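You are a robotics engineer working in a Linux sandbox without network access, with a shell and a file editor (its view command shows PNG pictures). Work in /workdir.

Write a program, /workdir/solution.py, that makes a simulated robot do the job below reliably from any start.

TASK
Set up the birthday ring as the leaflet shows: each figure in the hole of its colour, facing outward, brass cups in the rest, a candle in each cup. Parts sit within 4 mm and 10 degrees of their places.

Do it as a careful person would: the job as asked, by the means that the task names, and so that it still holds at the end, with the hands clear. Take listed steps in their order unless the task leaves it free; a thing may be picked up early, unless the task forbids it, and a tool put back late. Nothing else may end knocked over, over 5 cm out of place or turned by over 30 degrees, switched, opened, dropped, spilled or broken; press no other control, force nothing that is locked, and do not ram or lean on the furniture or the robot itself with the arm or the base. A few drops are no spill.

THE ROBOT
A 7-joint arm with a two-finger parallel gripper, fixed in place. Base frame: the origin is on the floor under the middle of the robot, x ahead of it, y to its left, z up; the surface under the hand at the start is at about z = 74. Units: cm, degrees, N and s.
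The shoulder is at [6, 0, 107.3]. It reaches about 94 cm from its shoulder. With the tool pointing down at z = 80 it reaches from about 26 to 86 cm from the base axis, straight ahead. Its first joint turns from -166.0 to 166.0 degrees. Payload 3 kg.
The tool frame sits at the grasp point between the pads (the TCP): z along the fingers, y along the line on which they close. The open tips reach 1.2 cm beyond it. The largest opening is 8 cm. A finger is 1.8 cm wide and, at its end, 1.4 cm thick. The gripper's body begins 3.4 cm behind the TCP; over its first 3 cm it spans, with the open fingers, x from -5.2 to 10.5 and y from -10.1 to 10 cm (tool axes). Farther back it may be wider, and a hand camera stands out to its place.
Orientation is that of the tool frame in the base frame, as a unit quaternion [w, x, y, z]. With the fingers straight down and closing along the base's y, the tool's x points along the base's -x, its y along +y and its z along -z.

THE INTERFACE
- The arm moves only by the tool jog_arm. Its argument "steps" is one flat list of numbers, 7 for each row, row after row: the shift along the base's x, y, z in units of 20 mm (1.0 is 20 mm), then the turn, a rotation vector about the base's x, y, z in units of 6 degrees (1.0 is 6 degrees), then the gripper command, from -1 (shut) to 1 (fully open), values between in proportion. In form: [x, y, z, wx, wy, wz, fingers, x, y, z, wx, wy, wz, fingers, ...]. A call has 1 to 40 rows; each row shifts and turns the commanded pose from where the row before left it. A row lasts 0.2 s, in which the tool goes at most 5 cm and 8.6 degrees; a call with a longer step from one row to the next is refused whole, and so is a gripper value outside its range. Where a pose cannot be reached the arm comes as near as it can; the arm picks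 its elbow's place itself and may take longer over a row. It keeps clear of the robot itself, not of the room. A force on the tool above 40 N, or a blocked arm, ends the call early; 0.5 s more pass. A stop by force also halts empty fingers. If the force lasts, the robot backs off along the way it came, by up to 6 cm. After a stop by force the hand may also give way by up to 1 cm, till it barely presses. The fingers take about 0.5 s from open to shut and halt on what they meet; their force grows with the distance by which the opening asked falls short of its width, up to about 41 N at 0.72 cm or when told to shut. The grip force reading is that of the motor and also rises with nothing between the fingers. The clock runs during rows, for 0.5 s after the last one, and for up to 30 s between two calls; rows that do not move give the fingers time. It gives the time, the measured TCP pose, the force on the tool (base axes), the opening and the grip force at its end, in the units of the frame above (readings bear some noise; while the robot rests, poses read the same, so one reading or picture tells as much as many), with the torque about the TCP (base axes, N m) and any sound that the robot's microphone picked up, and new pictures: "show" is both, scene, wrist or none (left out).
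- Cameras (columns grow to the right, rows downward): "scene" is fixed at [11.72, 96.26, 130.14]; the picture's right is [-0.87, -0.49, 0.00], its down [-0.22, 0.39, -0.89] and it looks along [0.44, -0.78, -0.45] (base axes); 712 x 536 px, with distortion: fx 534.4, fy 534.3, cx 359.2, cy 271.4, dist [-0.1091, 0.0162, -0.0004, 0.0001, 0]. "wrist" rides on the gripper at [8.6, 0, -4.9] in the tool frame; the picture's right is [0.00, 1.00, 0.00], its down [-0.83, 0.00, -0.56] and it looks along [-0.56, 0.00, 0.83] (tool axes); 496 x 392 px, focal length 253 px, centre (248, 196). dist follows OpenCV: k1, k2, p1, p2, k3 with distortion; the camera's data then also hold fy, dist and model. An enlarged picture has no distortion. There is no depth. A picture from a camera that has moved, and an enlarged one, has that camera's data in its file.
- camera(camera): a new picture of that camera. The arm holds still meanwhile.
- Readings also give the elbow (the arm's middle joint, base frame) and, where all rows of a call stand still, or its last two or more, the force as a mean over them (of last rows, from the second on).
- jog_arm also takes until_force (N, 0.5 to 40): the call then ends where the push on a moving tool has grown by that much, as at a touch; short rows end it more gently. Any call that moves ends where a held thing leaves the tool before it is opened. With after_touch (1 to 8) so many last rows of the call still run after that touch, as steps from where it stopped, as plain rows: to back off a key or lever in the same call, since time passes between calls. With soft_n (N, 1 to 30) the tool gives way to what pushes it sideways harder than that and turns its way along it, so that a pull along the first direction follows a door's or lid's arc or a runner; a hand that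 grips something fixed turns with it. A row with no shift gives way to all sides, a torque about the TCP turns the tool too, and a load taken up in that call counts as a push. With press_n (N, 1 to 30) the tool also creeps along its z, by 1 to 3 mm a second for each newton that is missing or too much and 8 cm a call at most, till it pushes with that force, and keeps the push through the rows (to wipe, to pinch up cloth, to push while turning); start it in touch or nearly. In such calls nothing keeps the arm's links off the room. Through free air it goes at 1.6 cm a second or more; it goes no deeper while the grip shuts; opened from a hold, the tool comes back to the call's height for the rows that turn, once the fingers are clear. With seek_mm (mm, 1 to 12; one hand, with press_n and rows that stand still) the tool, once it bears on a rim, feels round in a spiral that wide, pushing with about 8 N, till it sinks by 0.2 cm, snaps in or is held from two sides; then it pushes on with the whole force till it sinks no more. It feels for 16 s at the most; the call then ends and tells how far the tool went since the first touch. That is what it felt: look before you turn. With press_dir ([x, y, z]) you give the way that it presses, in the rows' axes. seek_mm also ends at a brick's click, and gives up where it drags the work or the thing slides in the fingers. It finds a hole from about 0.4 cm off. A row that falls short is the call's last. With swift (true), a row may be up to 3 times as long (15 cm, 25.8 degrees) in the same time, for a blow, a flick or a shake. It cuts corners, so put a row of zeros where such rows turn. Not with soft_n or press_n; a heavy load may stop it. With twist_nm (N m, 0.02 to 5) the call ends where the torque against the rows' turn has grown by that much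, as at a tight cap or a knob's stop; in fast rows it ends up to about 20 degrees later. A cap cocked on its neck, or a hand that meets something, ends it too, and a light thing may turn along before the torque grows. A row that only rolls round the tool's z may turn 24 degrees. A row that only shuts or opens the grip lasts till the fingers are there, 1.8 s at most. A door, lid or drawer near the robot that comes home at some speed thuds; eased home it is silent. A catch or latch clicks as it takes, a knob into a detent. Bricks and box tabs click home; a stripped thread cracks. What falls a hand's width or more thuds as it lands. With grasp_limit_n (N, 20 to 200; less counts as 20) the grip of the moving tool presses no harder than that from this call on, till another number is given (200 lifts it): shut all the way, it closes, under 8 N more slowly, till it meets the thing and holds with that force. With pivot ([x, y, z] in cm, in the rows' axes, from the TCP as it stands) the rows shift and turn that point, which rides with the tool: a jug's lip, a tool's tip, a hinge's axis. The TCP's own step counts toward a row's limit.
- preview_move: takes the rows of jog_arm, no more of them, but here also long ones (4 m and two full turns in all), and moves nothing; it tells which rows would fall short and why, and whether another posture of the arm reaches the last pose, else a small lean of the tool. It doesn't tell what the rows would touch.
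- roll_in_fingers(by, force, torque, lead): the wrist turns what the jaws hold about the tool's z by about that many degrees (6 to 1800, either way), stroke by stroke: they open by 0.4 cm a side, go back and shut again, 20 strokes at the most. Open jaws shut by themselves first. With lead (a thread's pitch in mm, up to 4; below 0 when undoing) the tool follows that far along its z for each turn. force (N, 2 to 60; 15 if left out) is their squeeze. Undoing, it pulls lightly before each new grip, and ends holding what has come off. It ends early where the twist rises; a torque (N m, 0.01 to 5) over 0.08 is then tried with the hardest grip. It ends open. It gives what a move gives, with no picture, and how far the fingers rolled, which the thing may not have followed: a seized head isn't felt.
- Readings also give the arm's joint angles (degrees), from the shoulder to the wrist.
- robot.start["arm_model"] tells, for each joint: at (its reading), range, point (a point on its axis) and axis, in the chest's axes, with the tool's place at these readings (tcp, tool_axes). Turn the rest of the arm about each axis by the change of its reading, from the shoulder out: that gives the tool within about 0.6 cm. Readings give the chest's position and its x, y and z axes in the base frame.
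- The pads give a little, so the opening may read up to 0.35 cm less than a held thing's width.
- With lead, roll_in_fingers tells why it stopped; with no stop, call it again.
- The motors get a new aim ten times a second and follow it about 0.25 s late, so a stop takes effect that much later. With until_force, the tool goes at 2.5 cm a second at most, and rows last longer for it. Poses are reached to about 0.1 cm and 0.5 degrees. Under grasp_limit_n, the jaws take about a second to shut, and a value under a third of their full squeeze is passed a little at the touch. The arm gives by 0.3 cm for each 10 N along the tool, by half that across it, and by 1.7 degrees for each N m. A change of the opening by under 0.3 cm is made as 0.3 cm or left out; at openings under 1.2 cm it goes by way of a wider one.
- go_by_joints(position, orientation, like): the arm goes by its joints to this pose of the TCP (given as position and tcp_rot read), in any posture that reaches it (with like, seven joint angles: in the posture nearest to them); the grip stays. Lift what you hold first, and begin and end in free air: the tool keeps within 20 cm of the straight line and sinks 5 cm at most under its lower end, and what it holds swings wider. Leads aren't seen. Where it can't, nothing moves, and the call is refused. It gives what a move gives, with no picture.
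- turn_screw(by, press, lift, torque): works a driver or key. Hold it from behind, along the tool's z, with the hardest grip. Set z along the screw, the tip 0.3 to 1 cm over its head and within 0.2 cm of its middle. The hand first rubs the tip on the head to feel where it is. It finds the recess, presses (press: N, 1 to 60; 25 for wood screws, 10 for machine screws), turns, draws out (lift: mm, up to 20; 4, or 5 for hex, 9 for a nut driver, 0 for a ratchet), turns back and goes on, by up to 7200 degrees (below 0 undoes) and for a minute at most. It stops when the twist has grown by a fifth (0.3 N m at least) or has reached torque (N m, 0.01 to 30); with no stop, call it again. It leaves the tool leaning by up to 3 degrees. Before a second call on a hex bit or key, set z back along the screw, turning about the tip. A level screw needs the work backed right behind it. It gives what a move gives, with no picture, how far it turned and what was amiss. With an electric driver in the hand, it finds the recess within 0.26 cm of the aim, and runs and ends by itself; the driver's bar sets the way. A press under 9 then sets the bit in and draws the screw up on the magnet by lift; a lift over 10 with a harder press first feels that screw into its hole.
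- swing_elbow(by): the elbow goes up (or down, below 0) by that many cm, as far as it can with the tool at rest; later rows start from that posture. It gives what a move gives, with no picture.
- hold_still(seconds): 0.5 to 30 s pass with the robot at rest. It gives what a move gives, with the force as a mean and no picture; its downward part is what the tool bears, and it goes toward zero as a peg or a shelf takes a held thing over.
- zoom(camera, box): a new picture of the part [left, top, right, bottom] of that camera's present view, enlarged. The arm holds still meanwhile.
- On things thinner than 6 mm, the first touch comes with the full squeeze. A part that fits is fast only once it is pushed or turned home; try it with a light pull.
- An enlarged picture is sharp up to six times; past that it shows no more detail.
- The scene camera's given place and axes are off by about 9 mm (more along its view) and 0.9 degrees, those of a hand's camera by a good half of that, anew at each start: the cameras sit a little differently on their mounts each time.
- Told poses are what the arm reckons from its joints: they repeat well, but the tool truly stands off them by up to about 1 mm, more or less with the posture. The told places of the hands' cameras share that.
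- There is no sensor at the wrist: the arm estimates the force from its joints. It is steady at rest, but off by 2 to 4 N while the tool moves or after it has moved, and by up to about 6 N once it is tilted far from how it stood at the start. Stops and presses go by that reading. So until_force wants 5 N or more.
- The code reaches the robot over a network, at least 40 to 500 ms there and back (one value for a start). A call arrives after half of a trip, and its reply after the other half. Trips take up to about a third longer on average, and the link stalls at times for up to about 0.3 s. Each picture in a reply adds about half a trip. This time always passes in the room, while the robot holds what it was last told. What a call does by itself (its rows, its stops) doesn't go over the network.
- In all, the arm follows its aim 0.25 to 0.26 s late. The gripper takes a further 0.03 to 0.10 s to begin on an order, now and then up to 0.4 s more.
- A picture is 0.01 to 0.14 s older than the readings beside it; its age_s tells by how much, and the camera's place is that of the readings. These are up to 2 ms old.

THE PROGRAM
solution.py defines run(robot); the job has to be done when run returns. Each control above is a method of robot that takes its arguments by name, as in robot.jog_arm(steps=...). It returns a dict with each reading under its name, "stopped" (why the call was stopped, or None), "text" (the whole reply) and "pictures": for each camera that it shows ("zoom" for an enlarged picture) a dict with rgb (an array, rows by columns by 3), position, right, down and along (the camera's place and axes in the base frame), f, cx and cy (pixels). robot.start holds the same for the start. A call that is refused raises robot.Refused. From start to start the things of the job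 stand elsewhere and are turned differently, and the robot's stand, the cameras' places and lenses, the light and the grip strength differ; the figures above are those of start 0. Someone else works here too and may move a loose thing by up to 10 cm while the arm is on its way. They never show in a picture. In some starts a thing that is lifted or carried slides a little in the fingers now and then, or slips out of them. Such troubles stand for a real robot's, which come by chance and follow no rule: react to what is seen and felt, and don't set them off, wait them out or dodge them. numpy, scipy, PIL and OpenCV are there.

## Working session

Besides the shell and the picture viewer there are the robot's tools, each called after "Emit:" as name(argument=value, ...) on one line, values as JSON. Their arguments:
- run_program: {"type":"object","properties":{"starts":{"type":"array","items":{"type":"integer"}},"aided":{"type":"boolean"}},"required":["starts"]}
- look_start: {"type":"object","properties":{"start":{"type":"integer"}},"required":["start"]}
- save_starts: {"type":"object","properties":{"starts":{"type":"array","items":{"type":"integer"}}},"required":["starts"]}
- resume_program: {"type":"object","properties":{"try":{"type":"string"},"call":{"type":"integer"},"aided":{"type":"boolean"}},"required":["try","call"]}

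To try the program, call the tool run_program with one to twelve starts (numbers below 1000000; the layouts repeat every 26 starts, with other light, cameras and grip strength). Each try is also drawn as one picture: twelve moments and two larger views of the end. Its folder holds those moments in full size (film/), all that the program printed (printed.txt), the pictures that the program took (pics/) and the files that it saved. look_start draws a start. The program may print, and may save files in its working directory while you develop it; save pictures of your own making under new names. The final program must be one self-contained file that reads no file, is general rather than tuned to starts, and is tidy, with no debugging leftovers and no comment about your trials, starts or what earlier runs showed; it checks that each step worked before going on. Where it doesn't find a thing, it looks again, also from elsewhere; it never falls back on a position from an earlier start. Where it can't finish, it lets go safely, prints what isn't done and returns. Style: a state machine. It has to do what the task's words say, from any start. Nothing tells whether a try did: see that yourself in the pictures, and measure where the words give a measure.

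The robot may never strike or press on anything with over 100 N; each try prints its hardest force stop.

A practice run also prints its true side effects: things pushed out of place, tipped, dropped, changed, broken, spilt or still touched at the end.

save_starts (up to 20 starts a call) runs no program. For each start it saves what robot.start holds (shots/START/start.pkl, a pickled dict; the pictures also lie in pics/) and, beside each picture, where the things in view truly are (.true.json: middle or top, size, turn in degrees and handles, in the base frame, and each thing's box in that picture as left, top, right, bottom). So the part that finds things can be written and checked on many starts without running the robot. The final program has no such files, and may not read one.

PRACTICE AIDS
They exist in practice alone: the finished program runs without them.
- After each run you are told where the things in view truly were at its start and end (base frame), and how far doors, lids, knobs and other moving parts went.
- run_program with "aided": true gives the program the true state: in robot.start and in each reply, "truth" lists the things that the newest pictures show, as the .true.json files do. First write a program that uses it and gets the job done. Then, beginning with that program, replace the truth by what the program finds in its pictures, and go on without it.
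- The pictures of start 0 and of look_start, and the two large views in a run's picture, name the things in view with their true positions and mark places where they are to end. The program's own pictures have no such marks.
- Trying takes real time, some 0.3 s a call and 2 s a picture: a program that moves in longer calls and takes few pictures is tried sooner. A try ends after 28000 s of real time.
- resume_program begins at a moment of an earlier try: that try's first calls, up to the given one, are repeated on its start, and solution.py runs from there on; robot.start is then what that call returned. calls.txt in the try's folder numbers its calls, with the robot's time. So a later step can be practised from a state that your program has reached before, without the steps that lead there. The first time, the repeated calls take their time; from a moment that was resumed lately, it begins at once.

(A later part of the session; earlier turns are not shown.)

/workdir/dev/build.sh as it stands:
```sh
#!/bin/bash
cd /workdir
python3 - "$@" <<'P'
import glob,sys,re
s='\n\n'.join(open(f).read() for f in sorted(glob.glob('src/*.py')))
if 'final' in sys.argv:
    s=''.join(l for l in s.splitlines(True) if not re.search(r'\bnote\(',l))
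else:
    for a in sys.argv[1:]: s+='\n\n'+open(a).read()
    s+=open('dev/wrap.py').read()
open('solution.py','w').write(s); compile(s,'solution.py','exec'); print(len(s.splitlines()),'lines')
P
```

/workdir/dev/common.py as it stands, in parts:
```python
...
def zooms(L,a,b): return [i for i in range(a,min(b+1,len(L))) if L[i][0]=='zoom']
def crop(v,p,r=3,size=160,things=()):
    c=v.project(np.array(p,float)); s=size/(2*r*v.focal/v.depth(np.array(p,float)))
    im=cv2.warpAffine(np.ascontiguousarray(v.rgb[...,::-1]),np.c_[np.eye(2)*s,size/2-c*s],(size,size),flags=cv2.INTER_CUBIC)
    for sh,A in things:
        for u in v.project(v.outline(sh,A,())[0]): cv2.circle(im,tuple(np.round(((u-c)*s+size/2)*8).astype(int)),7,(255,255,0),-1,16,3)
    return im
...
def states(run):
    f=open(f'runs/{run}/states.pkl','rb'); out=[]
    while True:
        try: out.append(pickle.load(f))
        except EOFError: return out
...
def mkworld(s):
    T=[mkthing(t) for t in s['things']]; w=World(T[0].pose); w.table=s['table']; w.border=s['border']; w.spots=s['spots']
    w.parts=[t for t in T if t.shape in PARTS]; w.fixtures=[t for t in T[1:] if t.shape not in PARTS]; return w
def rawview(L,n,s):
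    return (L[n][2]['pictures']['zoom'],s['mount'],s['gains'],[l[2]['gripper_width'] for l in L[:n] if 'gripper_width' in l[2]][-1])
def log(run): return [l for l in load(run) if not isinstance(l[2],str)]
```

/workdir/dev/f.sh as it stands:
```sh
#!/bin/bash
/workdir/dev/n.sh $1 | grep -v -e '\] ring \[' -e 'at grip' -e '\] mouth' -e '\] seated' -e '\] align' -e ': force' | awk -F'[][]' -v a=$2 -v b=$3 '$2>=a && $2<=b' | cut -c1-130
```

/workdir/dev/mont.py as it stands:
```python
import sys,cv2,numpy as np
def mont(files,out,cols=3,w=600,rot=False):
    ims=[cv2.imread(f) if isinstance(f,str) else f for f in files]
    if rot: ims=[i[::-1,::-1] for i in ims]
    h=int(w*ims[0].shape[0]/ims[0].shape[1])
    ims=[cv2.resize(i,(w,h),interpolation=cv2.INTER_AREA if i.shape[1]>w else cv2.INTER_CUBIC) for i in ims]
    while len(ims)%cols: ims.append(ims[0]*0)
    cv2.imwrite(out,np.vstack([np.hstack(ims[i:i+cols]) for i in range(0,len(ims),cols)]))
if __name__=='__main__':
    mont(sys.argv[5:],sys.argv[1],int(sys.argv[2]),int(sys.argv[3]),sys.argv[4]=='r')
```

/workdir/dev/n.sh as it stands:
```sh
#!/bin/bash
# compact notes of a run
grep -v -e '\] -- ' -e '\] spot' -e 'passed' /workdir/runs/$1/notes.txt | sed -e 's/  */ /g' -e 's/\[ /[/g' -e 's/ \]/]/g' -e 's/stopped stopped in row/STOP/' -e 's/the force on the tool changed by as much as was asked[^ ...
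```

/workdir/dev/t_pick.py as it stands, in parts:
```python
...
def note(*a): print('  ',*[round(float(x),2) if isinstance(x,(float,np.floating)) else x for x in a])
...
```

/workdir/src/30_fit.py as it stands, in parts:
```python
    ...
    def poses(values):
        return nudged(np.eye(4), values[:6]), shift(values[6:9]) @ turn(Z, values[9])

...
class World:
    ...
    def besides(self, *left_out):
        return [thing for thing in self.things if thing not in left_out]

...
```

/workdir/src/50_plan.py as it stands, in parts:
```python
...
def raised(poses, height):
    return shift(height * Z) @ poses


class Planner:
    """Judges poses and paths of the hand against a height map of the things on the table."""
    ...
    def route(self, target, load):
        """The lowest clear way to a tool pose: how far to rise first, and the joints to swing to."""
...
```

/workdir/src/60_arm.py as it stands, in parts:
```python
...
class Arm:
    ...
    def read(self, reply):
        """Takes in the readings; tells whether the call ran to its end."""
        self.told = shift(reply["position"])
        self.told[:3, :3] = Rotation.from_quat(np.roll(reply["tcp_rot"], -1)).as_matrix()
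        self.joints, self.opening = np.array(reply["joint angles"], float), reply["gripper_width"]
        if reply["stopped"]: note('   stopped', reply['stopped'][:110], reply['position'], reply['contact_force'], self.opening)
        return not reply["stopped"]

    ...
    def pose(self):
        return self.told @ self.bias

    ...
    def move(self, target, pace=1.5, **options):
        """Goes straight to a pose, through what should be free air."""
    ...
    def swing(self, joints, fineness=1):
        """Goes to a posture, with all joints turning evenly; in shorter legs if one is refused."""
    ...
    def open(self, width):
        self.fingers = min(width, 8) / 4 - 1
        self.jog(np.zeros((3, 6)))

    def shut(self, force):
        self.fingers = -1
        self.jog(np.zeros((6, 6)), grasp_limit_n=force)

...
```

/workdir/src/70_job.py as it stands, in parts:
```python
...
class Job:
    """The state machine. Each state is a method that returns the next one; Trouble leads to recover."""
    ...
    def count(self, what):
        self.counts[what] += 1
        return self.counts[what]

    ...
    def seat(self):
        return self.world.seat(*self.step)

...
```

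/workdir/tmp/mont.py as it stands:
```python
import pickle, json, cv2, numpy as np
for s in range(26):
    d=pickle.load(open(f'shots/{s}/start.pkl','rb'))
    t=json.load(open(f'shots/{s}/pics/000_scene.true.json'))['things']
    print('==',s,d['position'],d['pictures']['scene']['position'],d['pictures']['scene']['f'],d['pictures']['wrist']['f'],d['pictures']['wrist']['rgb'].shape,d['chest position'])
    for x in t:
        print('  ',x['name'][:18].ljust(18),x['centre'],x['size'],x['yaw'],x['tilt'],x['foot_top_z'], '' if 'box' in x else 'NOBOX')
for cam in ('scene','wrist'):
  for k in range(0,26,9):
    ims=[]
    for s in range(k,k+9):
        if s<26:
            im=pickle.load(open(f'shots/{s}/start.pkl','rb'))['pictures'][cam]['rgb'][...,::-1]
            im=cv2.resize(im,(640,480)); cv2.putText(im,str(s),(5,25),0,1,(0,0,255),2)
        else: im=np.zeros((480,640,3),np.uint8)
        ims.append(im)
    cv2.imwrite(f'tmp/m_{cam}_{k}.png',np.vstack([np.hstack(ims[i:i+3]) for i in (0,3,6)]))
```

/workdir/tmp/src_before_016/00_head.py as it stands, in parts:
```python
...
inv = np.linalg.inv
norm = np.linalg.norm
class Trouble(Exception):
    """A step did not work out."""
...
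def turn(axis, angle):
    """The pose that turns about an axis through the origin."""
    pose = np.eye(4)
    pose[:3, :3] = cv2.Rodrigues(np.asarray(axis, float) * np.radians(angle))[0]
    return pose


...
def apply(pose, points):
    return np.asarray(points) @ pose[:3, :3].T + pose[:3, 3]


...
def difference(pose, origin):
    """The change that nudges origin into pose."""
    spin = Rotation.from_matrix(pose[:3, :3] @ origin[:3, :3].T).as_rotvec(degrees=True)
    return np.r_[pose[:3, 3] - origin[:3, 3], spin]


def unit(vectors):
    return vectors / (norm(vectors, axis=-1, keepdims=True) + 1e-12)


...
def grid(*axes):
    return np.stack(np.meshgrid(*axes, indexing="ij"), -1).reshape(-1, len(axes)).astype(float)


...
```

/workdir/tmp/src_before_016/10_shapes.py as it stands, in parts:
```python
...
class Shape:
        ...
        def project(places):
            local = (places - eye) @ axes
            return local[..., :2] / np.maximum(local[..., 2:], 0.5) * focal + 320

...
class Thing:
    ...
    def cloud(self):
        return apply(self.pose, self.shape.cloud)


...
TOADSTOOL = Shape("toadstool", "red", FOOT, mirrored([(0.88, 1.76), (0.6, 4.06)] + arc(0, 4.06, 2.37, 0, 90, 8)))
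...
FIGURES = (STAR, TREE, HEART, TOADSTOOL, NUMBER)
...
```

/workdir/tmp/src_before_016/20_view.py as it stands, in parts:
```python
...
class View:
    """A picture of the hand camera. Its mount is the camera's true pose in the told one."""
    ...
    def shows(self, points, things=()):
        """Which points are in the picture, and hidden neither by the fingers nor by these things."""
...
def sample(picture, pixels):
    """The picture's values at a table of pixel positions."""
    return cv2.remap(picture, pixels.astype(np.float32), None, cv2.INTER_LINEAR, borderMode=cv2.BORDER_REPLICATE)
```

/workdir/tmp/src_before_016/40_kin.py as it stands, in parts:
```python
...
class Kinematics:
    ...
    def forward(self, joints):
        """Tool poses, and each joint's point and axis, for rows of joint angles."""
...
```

```bash
cd /workdir && cat > tmp/faces.py <<'P'
exec(open('dev/common.py').read())
rows=[]
for run in ['016_start106','016_start112']:
    L=log(run); S=states(run); s=S[-1]; w=mkworld(s)
    n0=[x['n'] for x in S if x['step'] and x['step'][0]=='cup'][0]
    vs=[View(*rawview(L,i,s)) for i in zooms(L,n0,len(L))]
    for side in (-1,1):
        for sh in FIGURES:
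            p=[t for t in w.parts if t.shape is sh][0]
            def q(v): return side*unit(v.eye-p.middle)@p.pose[:3,1]*v.shows(p.cloud[::9],w.besides(p,w.ring)).mean()**3
            v=max(vs,key=q); rows.append(crop(v,p.middle+Z,4,300))
mont(rows,'tmp/a.png',5,300)
P
python3 tmp/faces.py; dev/f.sh 016_start113 255 440
```

```text
[257] pre 0.86 [0.05 -0.02 -0.02 0.31 -0.35 -0.]
[259] width 1.71 1.8
[260] goal True [53.06 15.59 74.64] 0.01 4.74
[267] hold 0.98 [-0.01 -0.05 -0.01 0.39 0.15 0.03]
[270] hold 0.97 [0.02 0. -0.01 0.01 0.22 0.]
[271] insert [0.04 0.03 -0.02 0.12 0.3 -0.12]
[275] check 0.97 [0.11 0.27]
[285] found cup 0.93 [63.65 -22.73 75.29] 66.33 -42.77 False
[285] plan cup [63.65 -22.73 75.29] 66.33 [3.22 4.5 4.48 0.] tilt 0.0 66.33 False
[290] pre 0.89 [0.03 -0.04 -0.03 -0.55 0.59 -0.12]
[292] width 2.7 3.22
[293] goal False [52.56 -39.62 74.81] 65.5 0.96
[294] STOP 5: the held thing left the tool; the commanded pose is now the measured one [64.26, -22.78, 84.83] [1.8, 0.6, 1.3] 0.0
[294] TROUBLE a move was stopped
[305] found cup 0.72 [82.64 -20.09 75.56] 117.64 50.04 False
[305] plan cup [82.82 -20.18 75.56] 62.2 [1.8 3. 2.75 1.] tilt 13.71 65.0 True
[312] pre 0.37 [-0.3 0.01 0.02 -2.59 2.48 -6.79]
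[312] TROUBLE the cup is not seen where it was
[323] found cup 0.82 [82.77 -20.19 75.46] 117.41 110.42 False
[323] plan cup [82.78 -20.19 75.42] 117.22 [3.29 6. 4. 1.] tilt 22.78 140.0 False
[329] pre 0.91 [0.04 0.09 -0.1 -1.92 -0.69 -3.97]
[331] width 2.94 3.29
[332] goal False [40.75 -46.39 76.25] 117.6 22.46
[337] hold 0.69 [-0.52 -0.1 -0.3 -1.47 10.91 -1.07]
[337] goal False [40.85 -46.25 76.66] 128.72 22.22
[340] hold 0.83 [0. 0.03 0.02 0.87 -0.77 0.51]
[343] hold 0.7 [0.15 0.04 0.21 0.65 5.05 0.29]
[346] hold 0.84 [0.02 -0. -0.01 -0.62 -0.01 -0.29]
[351] check 0.91 [49.74 128.82]
[351] plan cup [40.95 -45.19 75.57] 128.83 [1.8 4.5 0.75 1.] tilt 8.83 120.0 False
[359] pre 0.57 [0.75 0.05 0.01 5.9 12.95 17.54]
[359] TROUBLE the cup is not seen where it was
[370] found cup 0.75 [41.07 -45.04 75.26] 108.17 169.63 True
[370] plan cup [41.07 -45.04 75.26] 108.17 [1.8 4.5 0.3 1.] tilt 1.83 110.0 False
[375] pre 0.89 [-0.08 -0.09 0.06 -0.41 -0.22 -0.95]
[377] width 1.71 1.8
[378] goal False [46.22 -46.5 74.76] 64.4 45.8
[383] hold 0.8 [0.08 -0.05 -0.2 -0.26 -3.86 0.71]
[386] hold 0.88 [0.01 0. -0. 0.02 -0.03 -0.05]
[391] check 0.96 [48.4 64.79]
[391] plan cup [46.28 -44.98 75.37] 64.79 [1.8 3. 2.75 1.] tilt 0.21 65.0 True
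[399] pre 0.92 [-0.04 -0.01 -0.03 -0.39 0.05 -0.1]
[401] width 1.7 1.8
[402] goal True [54.21 2.75 74.71] 0.01 65.17
[411] hold 0.98 [0.01 -0.05 -0.05 0.2 0.06 0.44]
[414] hold 0.94 [0.02 -0.01 0. 0.05 0.3 0.11]
[415] insert [0.06 -0.02 0.12 0.05 -0.17 0.23]
[419] check 1.0 [0.04 0.14]
[419] plan candle [58.49 -8.39 78.98] 0.12 [1.2 4. 0. 1.] tilt 0.12 0.0 True
[428] pre 0.96 [-0.07 -0.02 -0.01 -0.14 0.03 0.]
[430] width 1.18 1.2
[431] goal True [66.98 1.74 76.4] 0.02 0.53
[437] hold 0.95 [0.02 0.01 0.01 0.25 0.1 -0.]
[440] hold 0.95 [0. -0.01 0.02 0.08 0.2 -0.]
```

View /workdir/tmp/a.png

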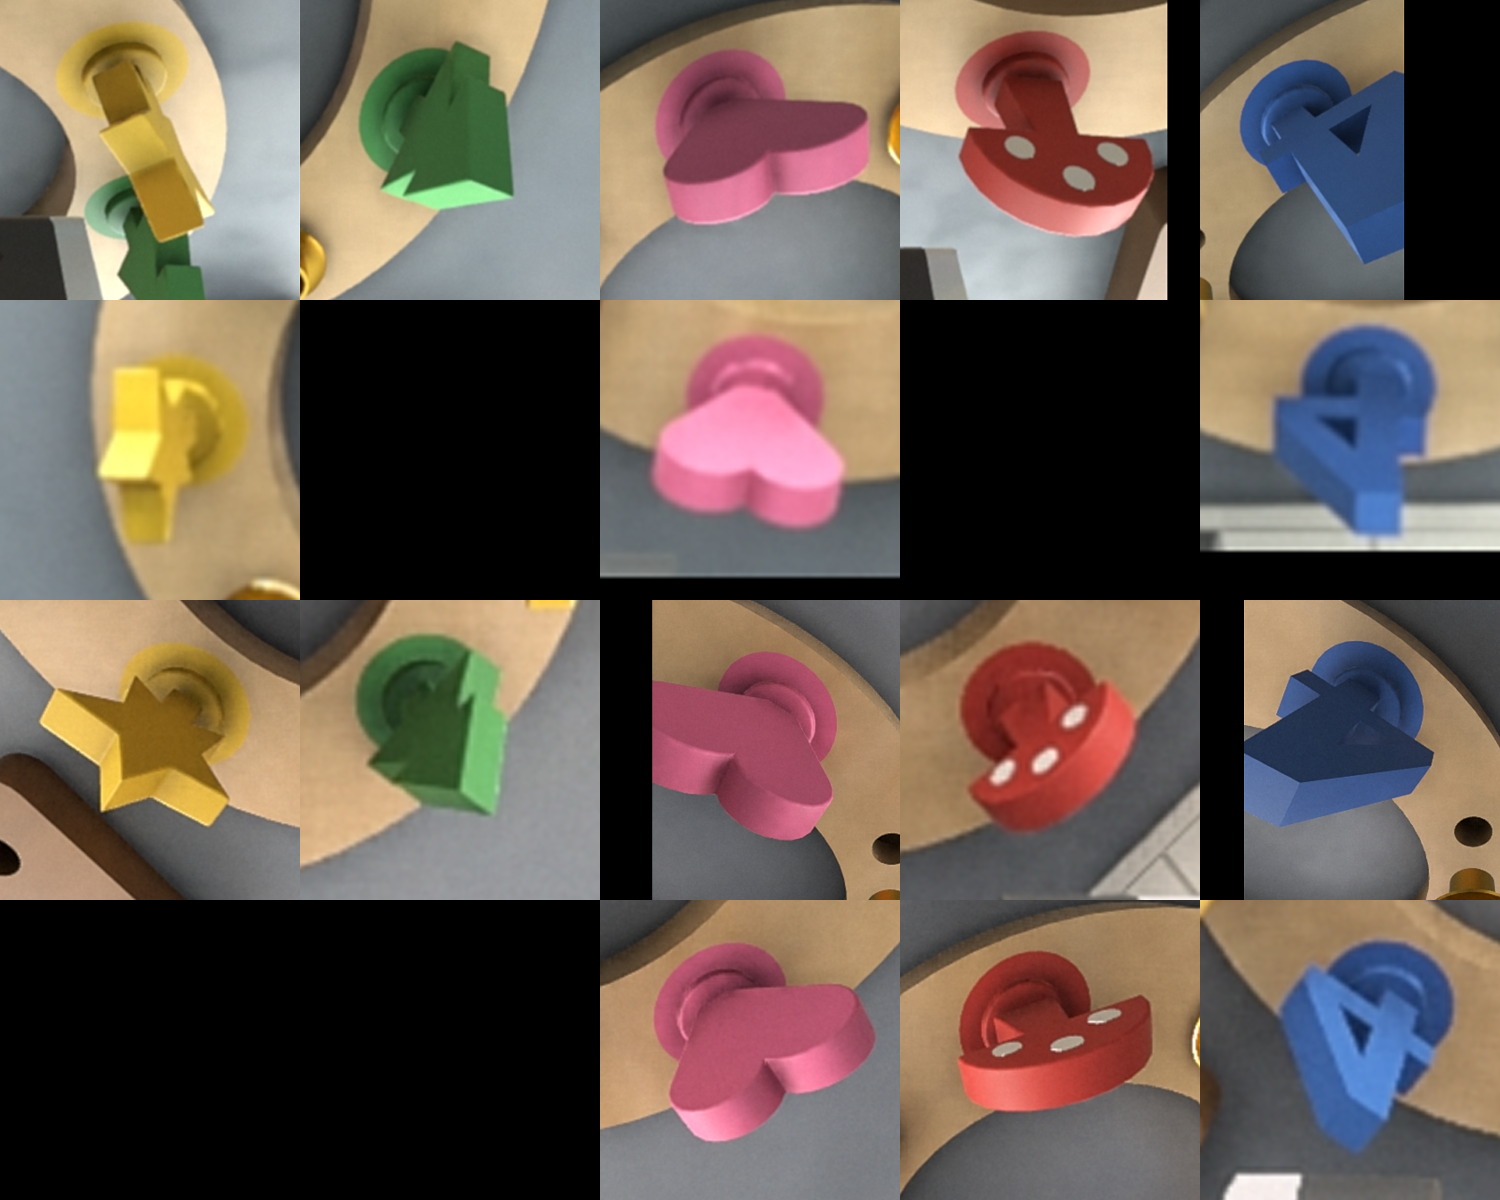

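```bash
cd /workdir && cat > tmp/dots.py <<'P'
exec(open('dev/common.py').read())
rows=[]
for run,flip in [('016_start106',0),('016_start112',1),('016_start111',0),('016_start119',0),('016_start123',0),('016_start108',1)]:
    L=log(run); S=states(run); s=S[-1]; w=mkworld(s)
    n0=[x['n'] for x in S if x['step'] and x['step'][0]=='number'][0]
    vs=[View(*rawview(L,i,s)) for i in zooms(L,n0,len(L))]
    p=[t for t in w.parts if t.shape is TOADSTOOL][0]; seat=w.seat(TOADSTOOL,2)@turn(Z,180*flip)
    pose=p.pose if p.pose[:3,0]@seat[:3,0]>0 else p.pose@turn(Z,180)
    for side in (-1,1):
        def q(v): return side*unit(v.eye-p.middle)@pose[:3,1]*v.shows(p.cloud[::9],w.besides(p,w.ring)).mean()**3
        v=max(vs,key=q)
        g=grid(np.linspace(7,3,200),[0.6*side],np.linspace(-3,3,300))[:,::-1]
        im=np.ascontiguousarray(sample(v.rgb,v.project(apply(pose,g)).reshape(200,300,2))[...,::-1])
        if q(v)>0.2:
            m=np.uint8(cv2.cvtColor(im,cv2.COLOR_BGR2HSV)[...,1]<75); n,l,b,c=cv2.connectedComponentsWithStats(m)
            print(run,side,round(q(v),2),[(round(x/49.83-3,2),round(7-y/49.75,2),round((a/np.pi)**.5/50,2)) for (x,y),a in sorted(zip(c.tolist(),b[:,4].tolist())) if 400<a<2000])
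        rows.append(im)
mont(rows,'tmp/a.png',4,300)
P
python3 tmp/dots.py; ls tmp/*.png | head -80
```

```text
016_start106 1 0.62 [(-1.18, 4.78, 0.36), (0.02, 5.69, 0.37), (0.55, 6.72, 0.34), (1.24, 4.79, 0.37), (2.35, 6.93, 0.28)]
016_start112 -1 0.44 [(-1.18, 4.69, 0.34), (-0.01, 5.65, 0.36), (1.21, 4.75, 0.37), (2.49, 6.66, 0.5)]
016_start112 1 0.36 [(-1.2, 4.62, 0.35), (0.0, 5.5, 0.36), (1.23, 4.6, 0.37)]
016_start111 -1 0.34 [(-1.14, 4.43, 0.35), (0.06, 5.37, 0.35), (1.31, 4.45, 0.34)]
016_start111 1 0.44 [(-1.19, 4.7, 0.38), (-0.0, 5.6, 0.39), (1.22, 4.72, 0.4), (2.5, 6.68, 0.49)]
016_start119 -1 0.35 [(-1.21, 4.67, 0.4), (0.0, 5.58, 0.4), (1.2, 4.66, 0.41)]
016_start119 1 0.53 [(-1.18, 4.69, 0.38), (0.03, 5.57, 0.38), (1.23, 4.65, 0.38)]
016_start123 -1 0.38 [(-1.25, 4.48, 0.38), (-0.1, 5.43, 0.37), (1.18, 4.67, 0.37)]
016_start123 1 0.57 [(-1.22, 4.67, 0.38), (-0.07, 5.63, 0.38), (1.18, 4.75, 0.38)]
016_start108 -1 0.43 [(-2.55, 6.76, 0.4), (-1.17, 4.8, 0.41), (0.04, 5.69, 0.4), (1.21, 4.74, 0.4)]
016_start108 1 0.44 [(-1.12, 4.66, 0.35), (0.09, 5.54, 0.35), (1.28, 4.63, 0.34)]
tmp/a.png
tmp/b.png
tmp/m_scene_0.png
tmp/m_scene_18.png
tmp/m_scene_9.png
tmp/m_wrist_0.png
tmp/m_wrist_18.png
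tmp/m_wrist_9.png
tmp/plan.png
```

View /workdir/tmp/a.png

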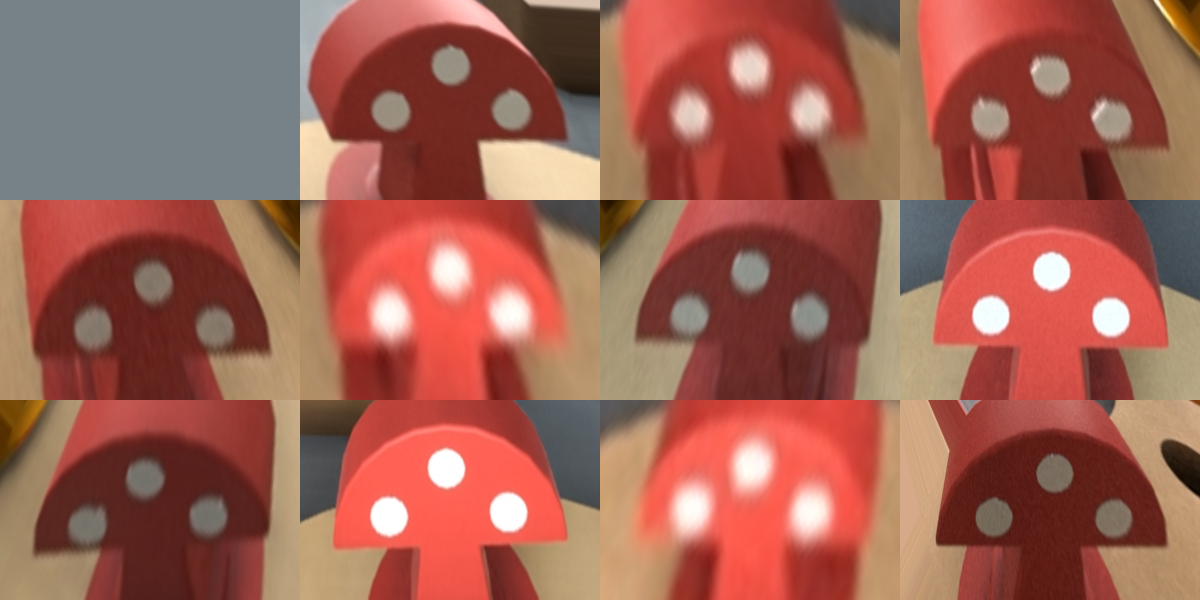

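```bash
cd /workdir && cp -r src tmp/src_016 && cat > dev/x_drop2.py <<'P'
_travel = Job.travel
_rng = np.random.default_rng()
def _dropping(self, target):
    arm = self.arm
    if arm.gripping and self.direct and self.count(('inject', self.step)) == 1 and _rng.random() < (0.35 if self.part.shape.round else 0.25):
        load = apply(inv(self.grasp.pose), self.part.shape.cloud[::3])
        rise, joints = Planner(arm, self.world, self.part).route(target, load)
        if rise > 0.3: arm.move(raised(arm.pose, rise))
        share = _rng.uniform(0.0, 0.7)
        path = np.linspace(arm.joints, joints, 100); poses = arm.kinematics.forward(path)[0]
        i = int(share * 99); j = i + 1
        while j < 99 and norm(difference(poses[j], poses[i])[:3]) < 9 and norm(difference(poses[j], poses[i])[3:]) < 26: j += 1
        arm.swing(path[i])
        note('INJECTED DROP', share, arm.pose[:3, 3])
        row = difference(poses[j], poses[i]) / 4 / [2, 2, 2, 6, 6, 6]
        arm.read(arm.robot.jog_arm(steps=[float(v) for f in (-1, 0, 0, 0) for v in (*row, f or min(1, (arm.opening + 1) / 4 - 1))]))
        arm.shut(30)
        raise Trouble('injected')
    _travel(self, target)
Job.travel = _dropping
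P
dev/build.sh dev/x_drop2.py
```

```text
1765 lines
```

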